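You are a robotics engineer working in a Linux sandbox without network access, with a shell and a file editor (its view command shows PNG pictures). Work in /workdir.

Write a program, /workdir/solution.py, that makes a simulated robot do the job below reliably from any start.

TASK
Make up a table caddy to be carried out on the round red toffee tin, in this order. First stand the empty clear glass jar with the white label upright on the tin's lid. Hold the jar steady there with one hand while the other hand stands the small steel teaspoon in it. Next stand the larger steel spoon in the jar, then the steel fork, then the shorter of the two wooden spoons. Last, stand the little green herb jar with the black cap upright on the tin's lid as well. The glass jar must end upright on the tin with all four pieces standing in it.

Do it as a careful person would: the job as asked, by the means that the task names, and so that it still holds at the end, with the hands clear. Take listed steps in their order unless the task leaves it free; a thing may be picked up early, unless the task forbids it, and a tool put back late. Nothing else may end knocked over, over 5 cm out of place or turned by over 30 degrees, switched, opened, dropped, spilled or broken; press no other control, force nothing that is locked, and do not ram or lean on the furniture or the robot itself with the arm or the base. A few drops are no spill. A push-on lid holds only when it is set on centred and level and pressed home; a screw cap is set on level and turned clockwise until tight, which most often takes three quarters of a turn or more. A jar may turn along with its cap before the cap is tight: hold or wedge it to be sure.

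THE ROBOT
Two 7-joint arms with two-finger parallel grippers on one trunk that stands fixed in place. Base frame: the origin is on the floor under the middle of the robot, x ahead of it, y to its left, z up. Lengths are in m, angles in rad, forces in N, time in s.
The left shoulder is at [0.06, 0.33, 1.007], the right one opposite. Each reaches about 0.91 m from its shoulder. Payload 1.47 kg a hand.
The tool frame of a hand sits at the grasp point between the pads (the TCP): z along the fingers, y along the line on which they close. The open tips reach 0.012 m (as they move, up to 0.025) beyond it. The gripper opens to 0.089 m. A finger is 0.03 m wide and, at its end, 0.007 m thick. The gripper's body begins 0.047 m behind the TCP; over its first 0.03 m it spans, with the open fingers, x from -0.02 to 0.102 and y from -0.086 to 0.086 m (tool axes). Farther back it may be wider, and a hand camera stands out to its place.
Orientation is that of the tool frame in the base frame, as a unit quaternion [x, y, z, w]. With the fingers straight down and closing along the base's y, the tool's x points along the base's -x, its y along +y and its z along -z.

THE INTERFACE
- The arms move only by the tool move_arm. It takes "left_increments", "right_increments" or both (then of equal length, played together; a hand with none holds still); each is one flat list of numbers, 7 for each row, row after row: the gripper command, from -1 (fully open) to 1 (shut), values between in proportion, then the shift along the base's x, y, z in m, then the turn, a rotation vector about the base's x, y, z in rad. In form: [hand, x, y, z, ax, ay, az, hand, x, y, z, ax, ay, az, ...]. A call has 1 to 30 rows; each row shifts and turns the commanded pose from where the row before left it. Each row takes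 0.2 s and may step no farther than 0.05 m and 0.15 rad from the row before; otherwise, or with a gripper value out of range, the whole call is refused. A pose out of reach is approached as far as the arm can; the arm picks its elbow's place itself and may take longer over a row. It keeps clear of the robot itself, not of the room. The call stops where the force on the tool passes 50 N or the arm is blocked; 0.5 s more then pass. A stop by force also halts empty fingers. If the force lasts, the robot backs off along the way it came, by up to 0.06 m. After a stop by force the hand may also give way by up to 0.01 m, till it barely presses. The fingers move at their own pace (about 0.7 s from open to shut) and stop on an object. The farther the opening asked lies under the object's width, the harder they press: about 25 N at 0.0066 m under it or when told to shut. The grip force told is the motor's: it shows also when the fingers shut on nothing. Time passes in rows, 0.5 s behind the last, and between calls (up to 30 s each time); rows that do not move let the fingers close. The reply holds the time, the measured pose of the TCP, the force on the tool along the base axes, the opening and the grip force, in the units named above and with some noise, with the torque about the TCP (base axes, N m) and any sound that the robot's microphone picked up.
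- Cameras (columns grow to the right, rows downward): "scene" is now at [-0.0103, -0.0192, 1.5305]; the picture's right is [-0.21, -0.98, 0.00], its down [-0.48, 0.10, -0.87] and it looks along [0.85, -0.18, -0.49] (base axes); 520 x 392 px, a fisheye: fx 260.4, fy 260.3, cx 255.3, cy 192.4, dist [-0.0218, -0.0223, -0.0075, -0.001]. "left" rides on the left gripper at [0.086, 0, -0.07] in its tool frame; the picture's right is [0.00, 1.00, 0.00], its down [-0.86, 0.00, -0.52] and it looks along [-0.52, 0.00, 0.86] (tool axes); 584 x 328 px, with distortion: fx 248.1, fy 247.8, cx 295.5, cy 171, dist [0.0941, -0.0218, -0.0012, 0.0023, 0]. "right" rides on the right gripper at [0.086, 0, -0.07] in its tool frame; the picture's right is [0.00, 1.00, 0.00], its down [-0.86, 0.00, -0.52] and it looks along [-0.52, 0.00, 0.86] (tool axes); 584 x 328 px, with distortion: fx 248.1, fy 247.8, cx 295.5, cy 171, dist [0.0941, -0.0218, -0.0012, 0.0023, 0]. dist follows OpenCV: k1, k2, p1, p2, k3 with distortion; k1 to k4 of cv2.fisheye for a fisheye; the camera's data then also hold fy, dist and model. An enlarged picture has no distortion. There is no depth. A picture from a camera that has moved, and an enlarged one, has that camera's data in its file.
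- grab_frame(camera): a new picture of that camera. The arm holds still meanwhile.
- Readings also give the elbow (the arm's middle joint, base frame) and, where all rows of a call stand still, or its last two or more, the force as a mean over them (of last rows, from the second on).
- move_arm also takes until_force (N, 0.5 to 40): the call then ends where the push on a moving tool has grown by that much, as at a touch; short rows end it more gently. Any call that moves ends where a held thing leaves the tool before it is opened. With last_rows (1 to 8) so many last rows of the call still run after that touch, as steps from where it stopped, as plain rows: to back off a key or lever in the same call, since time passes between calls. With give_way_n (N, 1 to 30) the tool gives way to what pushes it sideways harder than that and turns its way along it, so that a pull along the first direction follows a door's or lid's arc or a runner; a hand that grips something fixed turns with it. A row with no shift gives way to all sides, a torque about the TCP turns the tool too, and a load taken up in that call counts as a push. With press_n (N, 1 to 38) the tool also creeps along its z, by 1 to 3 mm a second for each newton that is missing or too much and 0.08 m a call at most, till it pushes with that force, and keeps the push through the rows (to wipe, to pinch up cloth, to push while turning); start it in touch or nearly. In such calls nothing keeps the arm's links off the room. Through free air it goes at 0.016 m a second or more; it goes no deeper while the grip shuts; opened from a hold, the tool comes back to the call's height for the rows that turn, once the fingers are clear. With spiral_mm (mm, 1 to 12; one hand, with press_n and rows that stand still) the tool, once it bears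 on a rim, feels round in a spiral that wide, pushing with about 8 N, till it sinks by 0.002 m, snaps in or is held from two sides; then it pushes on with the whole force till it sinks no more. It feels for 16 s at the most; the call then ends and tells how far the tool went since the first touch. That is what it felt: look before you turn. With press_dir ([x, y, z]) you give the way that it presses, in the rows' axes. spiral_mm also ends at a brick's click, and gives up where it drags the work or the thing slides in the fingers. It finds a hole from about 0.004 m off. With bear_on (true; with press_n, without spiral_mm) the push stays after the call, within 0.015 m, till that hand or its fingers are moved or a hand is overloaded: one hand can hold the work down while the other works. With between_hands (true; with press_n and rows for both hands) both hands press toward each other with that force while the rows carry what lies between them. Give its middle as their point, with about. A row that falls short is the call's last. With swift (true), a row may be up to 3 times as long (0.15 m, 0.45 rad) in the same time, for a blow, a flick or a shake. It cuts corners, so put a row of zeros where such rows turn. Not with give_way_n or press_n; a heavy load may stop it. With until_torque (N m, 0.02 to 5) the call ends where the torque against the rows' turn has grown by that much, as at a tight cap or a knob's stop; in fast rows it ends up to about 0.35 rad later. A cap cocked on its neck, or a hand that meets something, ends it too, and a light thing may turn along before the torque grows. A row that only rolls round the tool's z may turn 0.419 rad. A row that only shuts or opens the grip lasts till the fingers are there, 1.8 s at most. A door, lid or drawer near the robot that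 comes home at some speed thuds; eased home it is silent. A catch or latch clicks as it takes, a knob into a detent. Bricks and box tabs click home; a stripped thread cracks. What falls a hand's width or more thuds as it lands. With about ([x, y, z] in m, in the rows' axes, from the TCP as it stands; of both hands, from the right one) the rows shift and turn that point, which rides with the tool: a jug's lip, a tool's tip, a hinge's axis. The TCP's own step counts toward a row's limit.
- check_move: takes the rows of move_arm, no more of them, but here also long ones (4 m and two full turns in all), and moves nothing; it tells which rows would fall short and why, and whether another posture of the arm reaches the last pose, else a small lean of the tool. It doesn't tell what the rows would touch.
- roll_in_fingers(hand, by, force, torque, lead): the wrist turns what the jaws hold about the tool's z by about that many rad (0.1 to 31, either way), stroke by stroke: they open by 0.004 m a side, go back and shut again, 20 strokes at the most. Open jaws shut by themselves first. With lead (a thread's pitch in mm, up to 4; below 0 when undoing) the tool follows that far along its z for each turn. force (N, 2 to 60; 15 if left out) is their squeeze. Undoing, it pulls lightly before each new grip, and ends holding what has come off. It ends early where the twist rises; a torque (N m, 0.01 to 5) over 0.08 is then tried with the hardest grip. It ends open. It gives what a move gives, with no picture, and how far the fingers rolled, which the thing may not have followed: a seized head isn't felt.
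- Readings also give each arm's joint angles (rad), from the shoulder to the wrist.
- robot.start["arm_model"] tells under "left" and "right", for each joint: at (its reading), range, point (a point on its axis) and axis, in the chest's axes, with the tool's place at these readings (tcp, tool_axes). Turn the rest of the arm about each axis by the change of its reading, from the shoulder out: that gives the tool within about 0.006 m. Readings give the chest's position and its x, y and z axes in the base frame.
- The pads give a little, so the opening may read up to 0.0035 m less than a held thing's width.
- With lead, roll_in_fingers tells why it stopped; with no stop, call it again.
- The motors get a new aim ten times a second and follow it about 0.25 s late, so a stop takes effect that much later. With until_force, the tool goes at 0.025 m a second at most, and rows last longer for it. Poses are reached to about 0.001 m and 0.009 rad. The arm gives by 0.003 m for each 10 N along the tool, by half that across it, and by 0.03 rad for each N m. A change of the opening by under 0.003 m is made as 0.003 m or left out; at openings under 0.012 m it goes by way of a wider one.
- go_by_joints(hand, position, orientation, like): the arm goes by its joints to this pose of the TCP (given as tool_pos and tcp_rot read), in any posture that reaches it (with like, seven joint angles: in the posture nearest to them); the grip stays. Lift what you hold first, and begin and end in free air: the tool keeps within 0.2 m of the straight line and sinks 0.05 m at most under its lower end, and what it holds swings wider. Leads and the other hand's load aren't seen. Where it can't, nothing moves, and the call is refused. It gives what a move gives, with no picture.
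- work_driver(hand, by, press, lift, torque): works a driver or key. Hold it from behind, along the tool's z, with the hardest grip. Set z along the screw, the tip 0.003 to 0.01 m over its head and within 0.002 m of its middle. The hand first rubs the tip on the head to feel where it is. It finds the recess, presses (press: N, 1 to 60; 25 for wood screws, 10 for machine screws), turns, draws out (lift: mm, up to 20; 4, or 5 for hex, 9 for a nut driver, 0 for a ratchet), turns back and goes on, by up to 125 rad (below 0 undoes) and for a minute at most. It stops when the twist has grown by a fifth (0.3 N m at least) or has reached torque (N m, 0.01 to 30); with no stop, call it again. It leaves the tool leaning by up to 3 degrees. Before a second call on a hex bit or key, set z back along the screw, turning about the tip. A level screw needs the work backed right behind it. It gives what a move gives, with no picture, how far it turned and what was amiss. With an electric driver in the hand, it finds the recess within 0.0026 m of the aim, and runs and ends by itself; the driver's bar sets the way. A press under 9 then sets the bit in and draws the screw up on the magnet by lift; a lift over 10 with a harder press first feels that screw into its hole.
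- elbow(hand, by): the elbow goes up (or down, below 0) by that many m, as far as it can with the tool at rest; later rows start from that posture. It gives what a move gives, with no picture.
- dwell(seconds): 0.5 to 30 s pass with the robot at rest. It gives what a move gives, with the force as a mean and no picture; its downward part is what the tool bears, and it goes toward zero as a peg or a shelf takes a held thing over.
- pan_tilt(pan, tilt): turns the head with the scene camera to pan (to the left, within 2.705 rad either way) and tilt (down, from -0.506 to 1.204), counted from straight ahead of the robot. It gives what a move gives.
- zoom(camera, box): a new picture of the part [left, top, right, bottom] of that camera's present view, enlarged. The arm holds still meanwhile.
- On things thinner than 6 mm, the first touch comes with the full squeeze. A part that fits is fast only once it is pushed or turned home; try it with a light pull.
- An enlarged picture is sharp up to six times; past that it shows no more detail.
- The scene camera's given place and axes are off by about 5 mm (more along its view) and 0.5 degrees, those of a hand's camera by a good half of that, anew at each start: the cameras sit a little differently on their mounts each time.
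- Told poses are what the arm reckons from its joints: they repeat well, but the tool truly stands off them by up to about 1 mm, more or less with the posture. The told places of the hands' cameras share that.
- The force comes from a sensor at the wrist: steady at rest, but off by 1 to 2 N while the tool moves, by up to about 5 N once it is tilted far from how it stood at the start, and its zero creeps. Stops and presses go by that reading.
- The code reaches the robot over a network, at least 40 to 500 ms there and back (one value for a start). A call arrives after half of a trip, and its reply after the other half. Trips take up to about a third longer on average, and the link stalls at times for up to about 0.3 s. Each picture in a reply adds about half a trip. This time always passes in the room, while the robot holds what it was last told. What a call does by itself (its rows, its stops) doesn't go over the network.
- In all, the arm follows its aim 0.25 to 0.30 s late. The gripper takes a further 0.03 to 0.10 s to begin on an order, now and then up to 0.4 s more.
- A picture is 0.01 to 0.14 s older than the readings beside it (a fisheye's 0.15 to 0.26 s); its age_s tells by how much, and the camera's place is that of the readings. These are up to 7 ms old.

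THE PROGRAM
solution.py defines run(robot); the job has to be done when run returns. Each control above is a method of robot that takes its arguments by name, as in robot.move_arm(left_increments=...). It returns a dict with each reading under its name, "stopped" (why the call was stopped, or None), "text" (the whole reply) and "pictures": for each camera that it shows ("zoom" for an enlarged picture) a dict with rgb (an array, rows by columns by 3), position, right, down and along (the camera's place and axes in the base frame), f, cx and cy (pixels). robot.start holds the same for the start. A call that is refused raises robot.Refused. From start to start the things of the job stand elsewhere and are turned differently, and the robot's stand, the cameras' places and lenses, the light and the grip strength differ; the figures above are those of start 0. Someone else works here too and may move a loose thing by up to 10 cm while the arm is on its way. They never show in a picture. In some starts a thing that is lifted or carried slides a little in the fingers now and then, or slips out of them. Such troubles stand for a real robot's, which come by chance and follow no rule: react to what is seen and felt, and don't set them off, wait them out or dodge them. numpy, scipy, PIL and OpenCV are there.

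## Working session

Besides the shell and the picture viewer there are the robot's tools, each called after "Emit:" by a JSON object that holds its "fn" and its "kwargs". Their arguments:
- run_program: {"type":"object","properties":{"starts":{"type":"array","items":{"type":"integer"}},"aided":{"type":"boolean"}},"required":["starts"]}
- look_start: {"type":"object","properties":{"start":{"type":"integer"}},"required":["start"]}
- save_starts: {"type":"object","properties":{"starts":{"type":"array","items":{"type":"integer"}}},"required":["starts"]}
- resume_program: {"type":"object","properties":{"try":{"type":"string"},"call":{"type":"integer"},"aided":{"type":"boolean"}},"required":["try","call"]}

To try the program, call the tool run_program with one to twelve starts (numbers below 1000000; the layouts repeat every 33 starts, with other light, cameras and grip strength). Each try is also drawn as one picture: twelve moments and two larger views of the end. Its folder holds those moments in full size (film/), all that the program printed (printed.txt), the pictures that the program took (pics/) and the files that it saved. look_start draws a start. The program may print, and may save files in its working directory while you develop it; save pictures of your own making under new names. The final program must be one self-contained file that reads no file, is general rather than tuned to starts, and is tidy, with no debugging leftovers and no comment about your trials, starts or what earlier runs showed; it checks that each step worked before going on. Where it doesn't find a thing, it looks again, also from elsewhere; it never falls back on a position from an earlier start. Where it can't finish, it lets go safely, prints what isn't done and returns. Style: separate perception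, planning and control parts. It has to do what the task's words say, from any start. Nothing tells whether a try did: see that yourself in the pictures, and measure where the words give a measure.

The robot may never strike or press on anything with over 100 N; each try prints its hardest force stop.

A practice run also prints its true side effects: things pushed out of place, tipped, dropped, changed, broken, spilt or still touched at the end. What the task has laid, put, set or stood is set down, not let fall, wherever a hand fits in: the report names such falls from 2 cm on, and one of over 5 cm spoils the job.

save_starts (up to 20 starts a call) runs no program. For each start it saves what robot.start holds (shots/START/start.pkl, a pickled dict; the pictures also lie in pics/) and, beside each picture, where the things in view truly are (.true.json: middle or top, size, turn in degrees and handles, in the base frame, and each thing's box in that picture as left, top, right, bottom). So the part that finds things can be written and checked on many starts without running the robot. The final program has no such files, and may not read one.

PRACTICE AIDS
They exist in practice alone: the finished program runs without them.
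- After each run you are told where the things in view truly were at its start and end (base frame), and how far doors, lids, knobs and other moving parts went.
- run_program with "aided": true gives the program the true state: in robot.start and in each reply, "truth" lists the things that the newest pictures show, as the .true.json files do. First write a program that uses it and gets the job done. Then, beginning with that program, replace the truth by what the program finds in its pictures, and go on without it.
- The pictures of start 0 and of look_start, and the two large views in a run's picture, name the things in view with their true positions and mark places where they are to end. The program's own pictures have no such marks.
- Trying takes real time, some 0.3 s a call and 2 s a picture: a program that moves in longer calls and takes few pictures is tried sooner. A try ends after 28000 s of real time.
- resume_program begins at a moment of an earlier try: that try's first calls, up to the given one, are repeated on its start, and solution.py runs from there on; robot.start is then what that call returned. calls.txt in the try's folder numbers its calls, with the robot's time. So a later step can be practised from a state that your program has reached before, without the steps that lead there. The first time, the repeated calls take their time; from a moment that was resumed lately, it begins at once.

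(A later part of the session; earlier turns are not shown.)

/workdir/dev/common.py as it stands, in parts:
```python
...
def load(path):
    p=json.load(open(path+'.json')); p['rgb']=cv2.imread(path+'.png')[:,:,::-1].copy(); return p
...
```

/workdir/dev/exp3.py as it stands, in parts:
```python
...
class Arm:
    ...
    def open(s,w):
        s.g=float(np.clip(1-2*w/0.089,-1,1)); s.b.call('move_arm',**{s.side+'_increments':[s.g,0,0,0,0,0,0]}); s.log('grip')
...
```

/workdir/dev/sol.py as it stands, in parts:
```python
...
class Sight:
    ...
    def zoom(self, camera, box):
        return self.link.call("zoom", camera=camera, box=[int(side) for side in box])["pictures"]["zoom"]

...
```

View /workdir/dev/ends030.png

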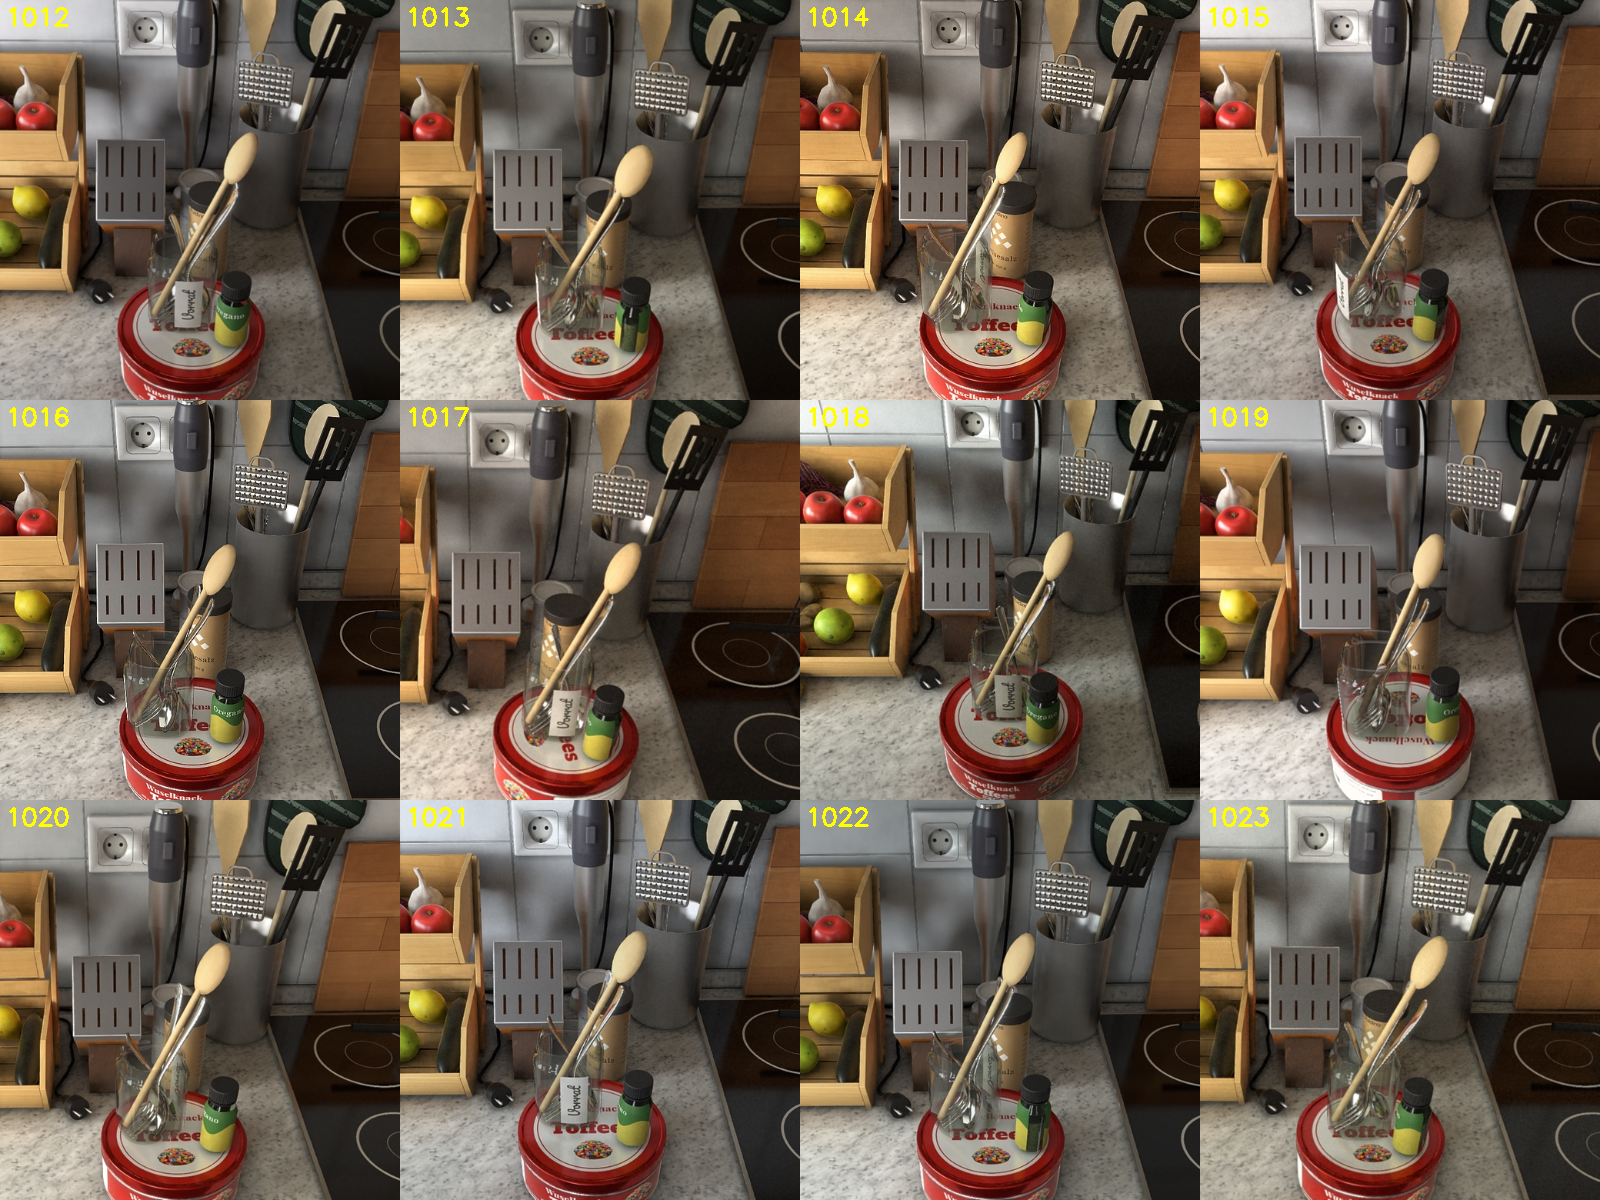

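```bash
cd /workdir; grep -v "move_arm$\|zoom$" runs/030_start1017/calls.txt | head; for s in 1012 1013 1017 1023; do echo == $s; python3 - <<EOF
import re
L=[l.split() for l in open('/workdir/runs/030_start$s/calls.txt')]
print(' '.join((l[0]+':' if int(l[0])%10==0 else '')+l[3][0] for l in L))
EOF
done; cat > /tmp/m2.py <<'EOF'
import glob,json,cv2,numpy as np,sys
for s in (1012,1013,1017,1023):
    ims=[]
    for f in sorted(glob.glob(f'/workdir/runs/030_start{s}/pics/*zoom.json')):
        j=json.load(open(f))
        if j['position'][2]>1.5 and 0.5<-j['along'][2]<0.62 and abs(j['along'][1])<0.3 or False:
            pass
        im=cv2.imread(f[:-4]+'png'); ims.append((f.split('/')[-1][:3],j,im))
    print(s,[(n,round(j['position'][2],2),round(j['along'][1],2),round(j['along'][2],2)) for n,j,_ in ims][:14])
EOF
python3 /tmp/m2.py
```

```text
1 1.5 s pan_tilt
2 1.6 s grab_frame
39 104.0 s go_by_joints
68 173.3 s go_by_joints
93 236.1 s go_by_joints
117 292.6 s go_by_joints
139 338.2 s go_by_joints
== 1012
p g m m z z z m z 10:m z z z z m z m z m 20:m z m m z m m z m m 30:m m z z m m m m g z 40:z z m z m m z m m e 50:m z m m m m m z m m 60:m m m m m m m m z z 70:z m m z m z m m z m 80:m m z m m m m m z m 90:m m m z m z m m m m 100:g m m m m z z z m z 110:m m m z m m m m z m 120:z m m m m g z z z m 130:m z m m m z m m m m 140:z m z m m m m m m g 150:z z z m m z m m m z 160:m m m m z m z m m m 170:m z z z m m m z m m 180:m m z z m m m m m z 190:z z
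== 1013
p g m m z z z m z 10:m z z z z m z m z m 20:m z m m z m m z m m 30:m m z z m m m m g z 40:z z m z m m m m z m 50:m m m m z z z m m z 60:m z m m z m m e m z 70:m m m m m z m m m m 80:m m m m m z z z m m 90:z m m z m m m z m m 100:m m m z m m m m z m 110:z m m m m g m m m m 120:z z z m z m m m z m 130:m m m z m z m m m m 140:g z z z m m z m m m 150:z m m m m z m z m m 160:m m g z z z m m z m 170:m m z m m m m z m z 180:m m m m z z z m m m 190:z m m m m z z m m g 200:m m m z z z
== 1017
p g m m m z z z m 10:z m z z z z m z m z 20:m m z m m z m m z m 30:m m m z z m m m m g 40:z z z m z m m z m m 50:m z m m m m m z m m 60:m m z m z m m m g m 70:m m m z z z m z m m 80:m z m m m m z m z m 90:m m m g z z z m m z 100:m m m z m m m m z m 110:z m m m m m m g z z 120:z m m z m m m z m m 130:m m z m z m m m m g 140:z z z m m m z m m m 150:m z z m m m m m z z 160:z
== 1023
p g m m z z z m z 10:m z z z z m z m z m 20:m z m m z m z m z m 30:m z m z m m z m m z 40:m m m m z z m m m m 50:g z z z m z m m m m 60:z m m m m m z z z m 70:m z m z m m z m g m 80:e m z m m z z z m z 90:m m z m m m m z z m 100:m m m z z z m z m m 110:z m m m z m m m m m 120:z m m m m z m z m m 130:m m m m m z z z m z 140:m m m z m m m m z m 150:z m m m m g z z z m 160:m z m m m z m m m m 170:z m z m m m m m m g 180:z z z m m z m m m z 190:m m m m z m z m m m 200:m g z z z m m m z m 210:m m m z z m m m m m 220:z z z
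1012 [('007', 1.51, 0.0, -0.72), ('008', 1.51, 0.0, -0.72), ('009', 1.51, 0.0, -0.72), ('011', 1.27, 0.01, -1.0), ('014', 1.51, 0.0, -0.72), ('015', 1.51, 0.0, -0.72), ('016', 1.51, 0.0, -0.72), ('017', 1.51, 0.0, -0.72), ('020', 1.27, 0.0, -1.0), ('022', 1.27, 0.0, -1.0), ('026', 1.27, 0.0, -1.0), ('030', 1.27, -0.0, -1.0), ('035', 1.09, 0.64, -0.76), ('042', 1.51, 0.0, -0.72)]
1013 [('007', 1.51, -0.0, -0.72), ('008', 1.51, -0.0, -0.72), ('009', 1.51, -0.0, -0.72), ('012', 1.27, 0.0, -1.0), ('014', 1.51, -0.0, -0.72), ('015', 1.51, -0.0, -0.72), ('016', 1.51, -0.0, -0.72), ('017', 1.51, -0.0, -0.72), ('020', 1.27, 0.0, -1.0), ('023', 1.27, 0.0, -1.0), ('027', 1.27, -0.0, -1.0), ('031', 1.27, -0.01, -1.0), ('035', 1.16, 0.03, -0.95), ('042', 1.51, -0.0, -0.72)]
1017 [('008', 1.51, 0.0, -0.72), ('009', 1.51, 0.0, -0.72), ('010', 1.51, 0.0, -0.72), ('012', 1.27, 0.0, -1.0), ('015', 1.51, 0.0, -0.72), ('016', 1.51, 0.0, -0.72), ('017', 1.51, 0.0, -0.72), ('018', 1.51, 0.0, -0.72), ('021', 1.27, 0.0, -1.0), ('023', 1.27, 0.0, -1.0), ('027', 1.27, -0.0, -1.0), ('031', 1.27, -0.0, -1.0), ('036', 1.09, 0.65, -0.75), ('043', 1.51, 0.0, -0.72)]
1023 [('007', 1.51, -0.0, -0.72), ('008', 1.51, -0.0, -0.72), ('009', 1.51, -0.0, -0.72), ('012', 1.27, -0.0, -1.0), ('014', 1.51, -0.0, -0.72), ('015', 1.51, -0.0, -0.72), ('017', 1.51, -0.0, -0.72), ('018', 1.51, -0.0, -0.72), ('021', 1.27, -0.0, -1.0), ('023', 1.27, -0.0, -1.0), ('027', 1.27, 0.0, -1.0), ('031', 1.27, 0.0, -1.0), ('034', 1.27, -0.01, -1.0), ('036', 1.27, 0.0, -1.0)]
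```

```bash
cd /workdir; cat > /tmp/m3.py <<'EOF'
import glob,json,cv2,numpy as np,sys
def zooms(s):
    L=[l.split() for l in open(f'/workdir/runs/030_start{s}/calls.txt')]
    zs=[int(l[0]) for l in L if l[3]=='zoom']
    fs=sorted(glob.glob(f'/workdir/runs/030_start{s}/pics/*zoom.png'))
    assert len(zs)==len(fs),(len(zs),len(fs))
    return list(zip(zs,fs))
rows=[]
for s,lo,hi in ((1012,56,86),(1013,40,62),(1017,56,80),(1023,50,72),(1023,80,106),(1023,118,140)):
    z=[(n,f) for n,f in zooms(s) if lo<=n<=hi][:7]; ims=[]
    for n,f in z:
        im=cv2.resize(cv2.imread(f),(260,230)); cv2.putText(im,f'{s} #{n}',(3,18),0,0.6,(0,255,255),2); ims.append(im)
    while len(ims)<7: ims.append(np.zeros((230,260,3),np.uint8))
    rows.append(np.hstack(ims))
cv2.imwrite('/workdir/dev/v.png',np.vstack(rows))
EOF
python3 /tmp/m3.py
```

```text
(no output)
```

View /workdir/dev/v.png

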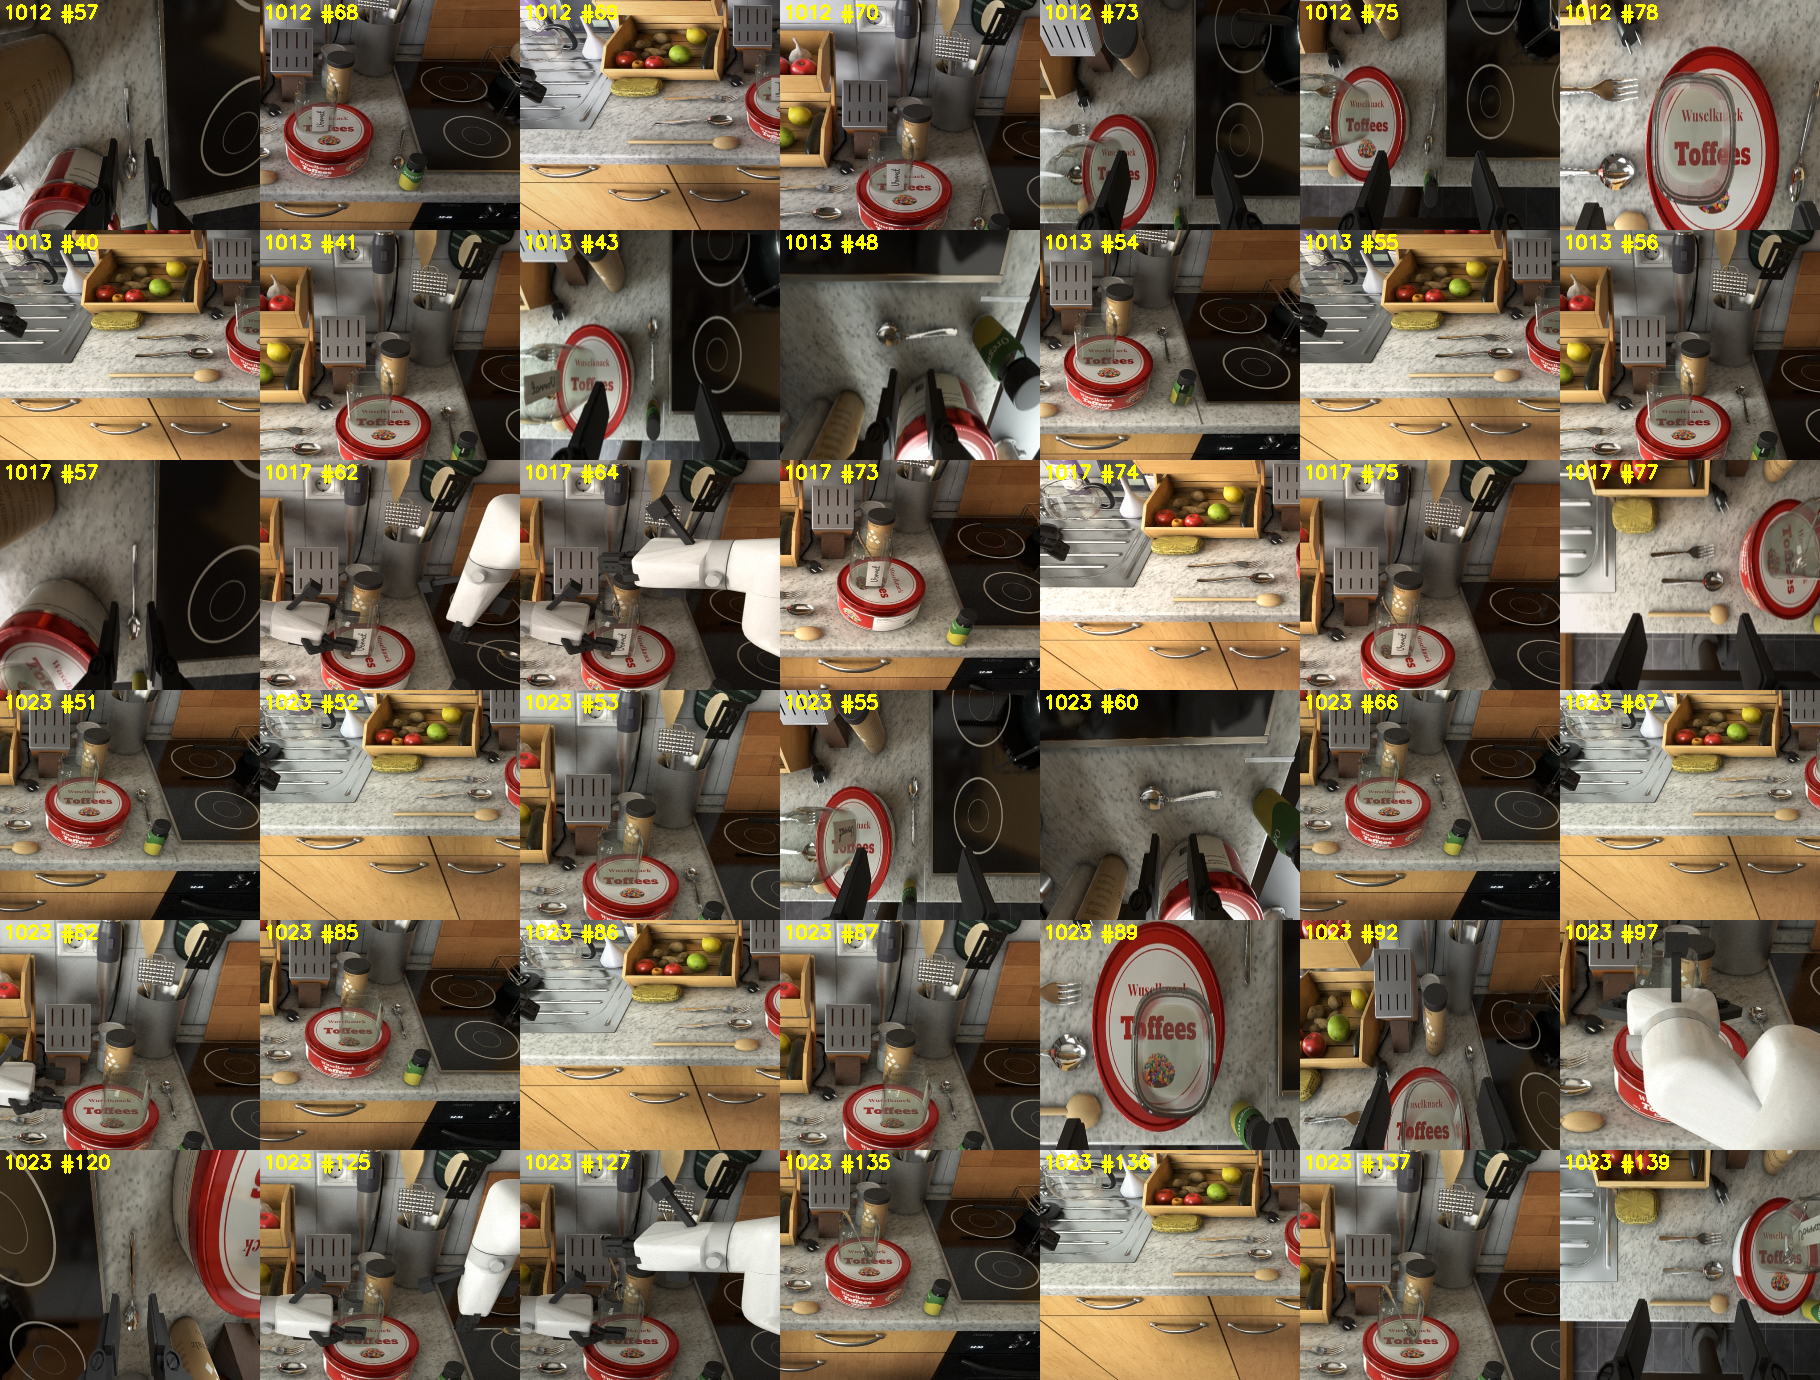

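```bash
cd /workdir; python3 - <<'EOF'
def seq(s,lo,hi):
    L=[l.split() for l in open(f'/workdir/runs/030_start{s}/calls.txt')]
    t=[0]+[float(l[1]) for l in L]
    print(s,' '.join(f"{l[0]}{l[3][0]}({t[i+1]-t[i]:.1f})" for i,l in enumerate(L) if lo<=int(l[0])<=hi)); print()
seq(1018,52,78); seq(1021,52,78); seq(1017,55,75); seq(1023,118,137); seq(1023,55,67); seq(1012,55,70); seq(1012,86,106); seq(1013,44,55); seq(1013,72,88);seq(1013,88,121); seq(1015,44,56); seq(1015,72,96)
EOF
sed -n 60,204p src/d_control.py
```

```text
1018 52m(4.0) 53m(1.6) 54m(1.4) 55m(3.8) 56m(5.1) 57z(0.2) 58m(5.1) 59m(1.3) 60m(1.6) 61m(2.5) 62z(0.1) 63m(3.7) 64z(0.2) 65m(4.5) 66m(1.3) 67m(1.7) 68m(4.3) 69m(1.0) 70m(2.3) 71m(1.7) 72m(4.9) 73z(0.1) 74z(0.3) 75z(0.3) 76m(2.8) 77z(0.1) 78m(6.5)

1021 52m(5.4) 53m(2.1) 54m(2.5) 55m(3.5) 56m(4.8) 57z(0.5) 58m(5.7) 59m(1.7) 60m(2.3) 61m(2.9) 62z(0.5) 63m(4.2) 64z(0.5) 65m(5.1) 66m(1.5) 67m(2.1) 68m(4.5) 69g(1.8) 70m(1.5) 71m(2.7) 72m(2.1) 73m(5.2) 74z(0.5) 75z(0.8) 76z(1.1) 77m(3.8) 78z(0.6)

1017 55m(3.4) 56m(5.1) 57z(0.1) 58m(5.2) 59m(1.2) 60m(1.6) 61m(2.6) 62z(0.2) 63m(3.4) 64z(0.1) 65m(4.5) 66m(1.7) 67m(4.0) 68g(1.4) 69m(1.1) 70m(2.2) 71m(2.0) 72m(5.2) 73z(0.1) 74z(0.2) 75z(0.4)

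1023 118m(7.0) 119m(4.7) 120z(0.5) 121m(5.5) 122m(1.7) 123m(2.0) 124m(4.0) 125z(0.4) 126m(4.0) 127z(0.5) 128m(3.7) 129m(2.1) 130m(4.3) 131m(1.4) 132m(2.6) 133m(2.1) 134m(5.2) 135z(0.4) 136z(0.7) 137z(1.0)

1023 55z(0.5) 56m(7.8) 57m(3.8) 58m(3.7) 59m(4.8) 60z(0.4) 61m(2.0) 62m(4.7) 63m(2.8) 64m(2.9) 65m(4.7) 66z(0.5) 67z(0.6)

1012 55m(3.0) 56m(4.3) 57z(0.1) 58m(4.9) 59m(1.2) 60m(2.0) 61m(1.8) 62m(1.2) 63m(2.4) 64m(1.0) 65m(2.2) 66m(1.7) 67m(4.8) 68z(0.1) 69z(0.1) 70z(0.3)

1012 86m(3.2) 87m(5.1) 88z(0.1) 89m(4.8) 90m(1.2) 91m(1.6) 92m(2.6) 93z(0.1) 94m(3.5) 95z(0.0) 96m(4.5) 97m(1.0) 98m(1.6) 99m(4.0) 100g(1.5) 101m(1.0) 102m(2.2) 103m(1.6) 104m(4.8) 105z(0.1) 106z(0.1)

1013 44m(7.0) 45m(3.3) 46m(3.3) 47m(4.4) 48z(0.2) 49m(1.5) 50m(4.3) 51m(2.9) 52m(2.5) 53m(4.2) 54z(0.2) 55z(0.2)

1013 72m(1.4) 73m(5.8) 74m(4.4) 75z(0.2) 76m(4.9) 77m(1.3) 78m(1.4) 79m(1.9) 80m(6.7) 81m(1.1) 82m(2.4) 83m(1.6) 84m(4.9) 85z(0.2) 86z(0.2) 87z(0.5) 88m(2.6)

1013 88m(2.6) 89m(3.7) 90z(0.2) 91m(9.1) 92m(4.1) 93z(0.2) 94m(3.5) 95m(4.0) 96m(1.3) 97z(0.1) 98m(4.2) 99m(1.6) 100m(1.3) 101m(5.3) 102m(4.5) 103z(0.1) 104m(5.0) 105m(1.3) 106m(2.1) 107m(5.7) 108z(0.1) 109m(3.8) 110z(0.3) 111m(4.9) 112m(1.3) 113m(2.6) 114m(4.0) 115g(1.8) 116m(1.1) 117m(2.3) 118m(1.8) 119m(4.7) 120z(0.1) 121z(0.3)

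1015 44m(8.0) 45m(3.8) 46m(3.3) 47m(4.5) 48z(0.2) 49m(1.5) 50m(4.4) 51m(3.0) 52m(2.5) 53m(4.1) 54z(0.3) 55z(0.3) 56z(0.5)

1015 72m(1.3) 73m(6.0) 74m(4.4) 75z(0.3) 76m(5.0) 77m(1.3) 78m(1.8) 79m(3.7) 80z(0.2) 81m(3.6) 82z(0.2) 83m(4.9) 84m(1.1) 85m(1.7) 86m(4.4) 87m(1.1) 88m(2.3) 89m(1.7) 90m(5.1) 91g(1.6) 92z(0.2) 93z(0.3) 94z(0.5) 95m(3.1) 96z(0.2)

    def joints(self):
        return self.reading("joint angles")

    @property
    def gap(self):
        return float(self.reading("finger_gap"))

    @property
    def measured_axes(self):
        return Rotation.from_quat(self.reading("tcp_rot")).as_matrix()

    @property
    def is_parked(self):
        return self.miss(self.rest) < 0.012 and np.abs(self.joints - self.rest_joints).max() < 0.45

    def take_measured_pose(self):
        _, across, fingers = self.measured_axes.T
        azimuth = nearest_angle(np.arctan2(across[0], -across[1]), self.pose.azimuth)
        self.pose = Pose(self.reading("tool_pos"), azimuth, np.arctan2(fingers @ heading(azimuth), -fingers[2]))

    def find_winding(self):
        """Count the azimuth so that turning back to zero unwinds the wrist."""
        def strain(pose):
            joints = self.chain.follow(self.joints, [pose, self.rest])
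            return np.inf if joints is None else np.abs(joints - self.rest_joints).max()

        turned = [replace(self.pose, azimuth=self.pose.azimuth + turns * 2 * np.pi) for turns in (0, -1, 1)]
        self.pose = min(turned, key=strain)

    def send(self, rows, **options):
        grip = float(np.clip(1 - 2 * self.opening / FULL_OPENING, -1, 1))
        numbers = [float(number) for row in rows for number in (grip, *row)]
        return self.link.call("move_arm", **{f"{self.side}_increments": numbers}, **options)["stopped"]

    def set_opening(self, opening):
        if opening != self.opening:
            self.opening, self.trail = opening, []
            self.send([np.zeros(6)])

    def move(self, *route, step=ROW_STEP, turn=ROW_TURN, **options):
        """Go through the poses; the options are those of move_arm."""
        poses = steps_along([self.pose, *route], step, turn)
        if np.linalg.norm(turn_between(self.measured_axes, self.pose.axes)) > 0.02:
            poses.insert(0, self.pose)
        for first in range(0, len(poses), 30):
            outcome = self.run_rows(poses[first:first + 30], options)
            if outcome is not Outcome.DONE:
                return outcome
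        return Outcome.DONE

    def rows_through(self, poses):
        point, axes, rows = self.reading("tool_pos"), self.measured_axes, []
        for pose in poses:
            turn = turn_between(axes, pose.axes)
            turn *= min(1.0, 0.148 / max(np.linalg.norm(turn), 1e-9))
            rows.append(np.r_[pose.point - point, turn])
            point, axes = pose.point, Rotation.from_rotvec(turn).as_matrix() @ axes
        return rows

    def run_rows(self, poses, options):
        stopped = self.send(self.rows_through(poses), **options) or ""
        nearest = int(np.argmin([self.miss(pose) for pose in poses]))
        self.pose, outcome = poses[nearest], Outcome.DONE
        if stopped:
            outcome = Outcome.TOUCHED if "as much as was asked" in stopped else Outcome.FAILED
        elif np.linalg.norm(self.reading("tool_pos") - poses[-1].point) > 0.006 or self.miss(poses[-1]) > 0.012:
            outcome = Outcome.FAILED
        else:
            self.pose = poses[-1]
        if outcome is not Outcome.DONE:
            self.take_measured_pose()
        if self.trail and ("left the tool" in stopped or self.gap < EMPTY_GAP):
            self.trail, outcome = [], Outcome.LOST
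        elif self.trail:
            self.trail += [*poses[:nearest], self.pose]
        return outcome

    def miss(self, pose):
        """How far the hand is from a pose; a turn counts as at a hand's breadth from the TCP."""
        return float(np.linalg.norm(pose.point - self.reading("tool_pos"))
                     + 0.1 * np.linalg.norm(self.measured_axes - pose.axes))

    def go(self, *route, **options):
        """A move that has to arrive."""
        outcome = self.move(*route, **options)
        if outcome is not Outcome.DONE:
            raise Setback(f"the {self.side} hand {outcome.value}")

    def creep(self, *route):
        """A slow move among things that has to arrive without a touch."""
        self.go(*route, step=0.02, until_force=5.0)

    def feel(self, *route, force=3.0):
        """A slow move that ends at the first touch; tells whether there was one."""
        outcome = self.move(*route, step=0.02, until_force=force)
        if outcome in (Outcome.LOST, Outcome.FAILED):
            raise Setback(f"the {self.side} hand {outcome.value}")
        return outcome is Outcome.TOUCHED

    def raise_elbow(self):
        """With the hand level and low, the elbow tends to sink toward the worktop."""
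        rise = WORKTOP + 0.34 - self.reading("elbow")[2]
        if rise > 0.03:
            self.link.call("elbow", hand=self.side, by=float(rise))

    def take(self, least, most, what):
        """Shut the fingers on a thing of a known width."""
        opening = self.opening
        self.set_opening(0.0)
        if not least <= self.gap <= most:
            self.set_opening(opening)
            raise Setback(f"the fingers did not close on the {what}")
        self.trail = [self.pose]

    def let_go(self):
        self.set_opening(min(self.gap + 0.018, FULL_OPENING))

    def put_back(self):
        """Take the load back the way it came and set it down by touch."""
        start, way = self.trail[0], self.trail[:0:-1]
        if any(pose.point[2] > start.point[2] + 0.003 for pose in way):
            self.way_out = None
            self.move(*(pose.at(max(pose.point[2], start.point[2] + CARRY_GAP)) for pose in way), step=0.02)
        if self.trail and len(way):
            self.move(self.pose.at(min(self.pose.point[2], start.point[2]) - 0.01), step=0.02, until_force=5.0)
        self.let_go()

    def park(self):
        """Put down any load, rise clear of the things and take up the rest posture."""
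        if self.trail:
            self.put_back()
        if self.way_out is not None:
            self.move(self.pose.moved(self.way_out), step=0.012)
            self.way_out = None
        if self.miss(self.rest) > 0.012:
            height, self.clear_height = max(TRAVEL, self.clear_height), 0.0
            if self.pose.point[2] < height - 0.005:
                self.move(self.pose.at(height), step=0.02)
            self.move(*plan_return(self))
        if not self.is_parked:
            self.link.call("go_by_joints", hand=self.side, position=self.rest.point.tolist(),
                           orientation=Rotation.from_matrix(self.rest.axes).as_quat().tolist(),
                           like=self.rest_joints.tolist())
            self.pose = self.rest
            self.take_measured_pose()
```

```bash
cd /workdir; cmp solution.py runs/030_start1023/solution.py && echo "same file as tried"; grep -n "print(" solution.py; grep -niE "trial|start [0-9]|debug|todo|earlier run|truth" solution.py; sed -n 1,25p solution.py
```

```text
same file as tried
2119:                print(f"Setback: {setback}.")
2121:                print(f"A picture could not be made out: {error}.")
2125:        print(f"Not in place: {', '.join(undone)}." if undone else "The caddy is made up.")
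"""Make up a table caddy on the toffee tin.

The glass jar is stood on the tin's lid, the teaspoon (while the other hand holds the jar), the
spoon, the fork and the short wooden spoon are stood in it, and the herb jar is stood beside it.

Parts: geometry, perception (pictures to things), planning (things to routes), control (routes to
robot calls) and the job itself. Lengths are in m, angles in rad, all in the base frame.
"""
from contextlib import suppress
from copy import copy
from dataclasses import dataclass, replace
from enum import Enum
from functools import lru_cache
from itertools import islice, product
from typing import NamedTuple

import cv2
import numpy as np
from scipy.ndimage import maximum_filter
from scipy.spatial.transform import Rotation

# ======================================================================================
# The things and their measures
# ======================================================================================
```

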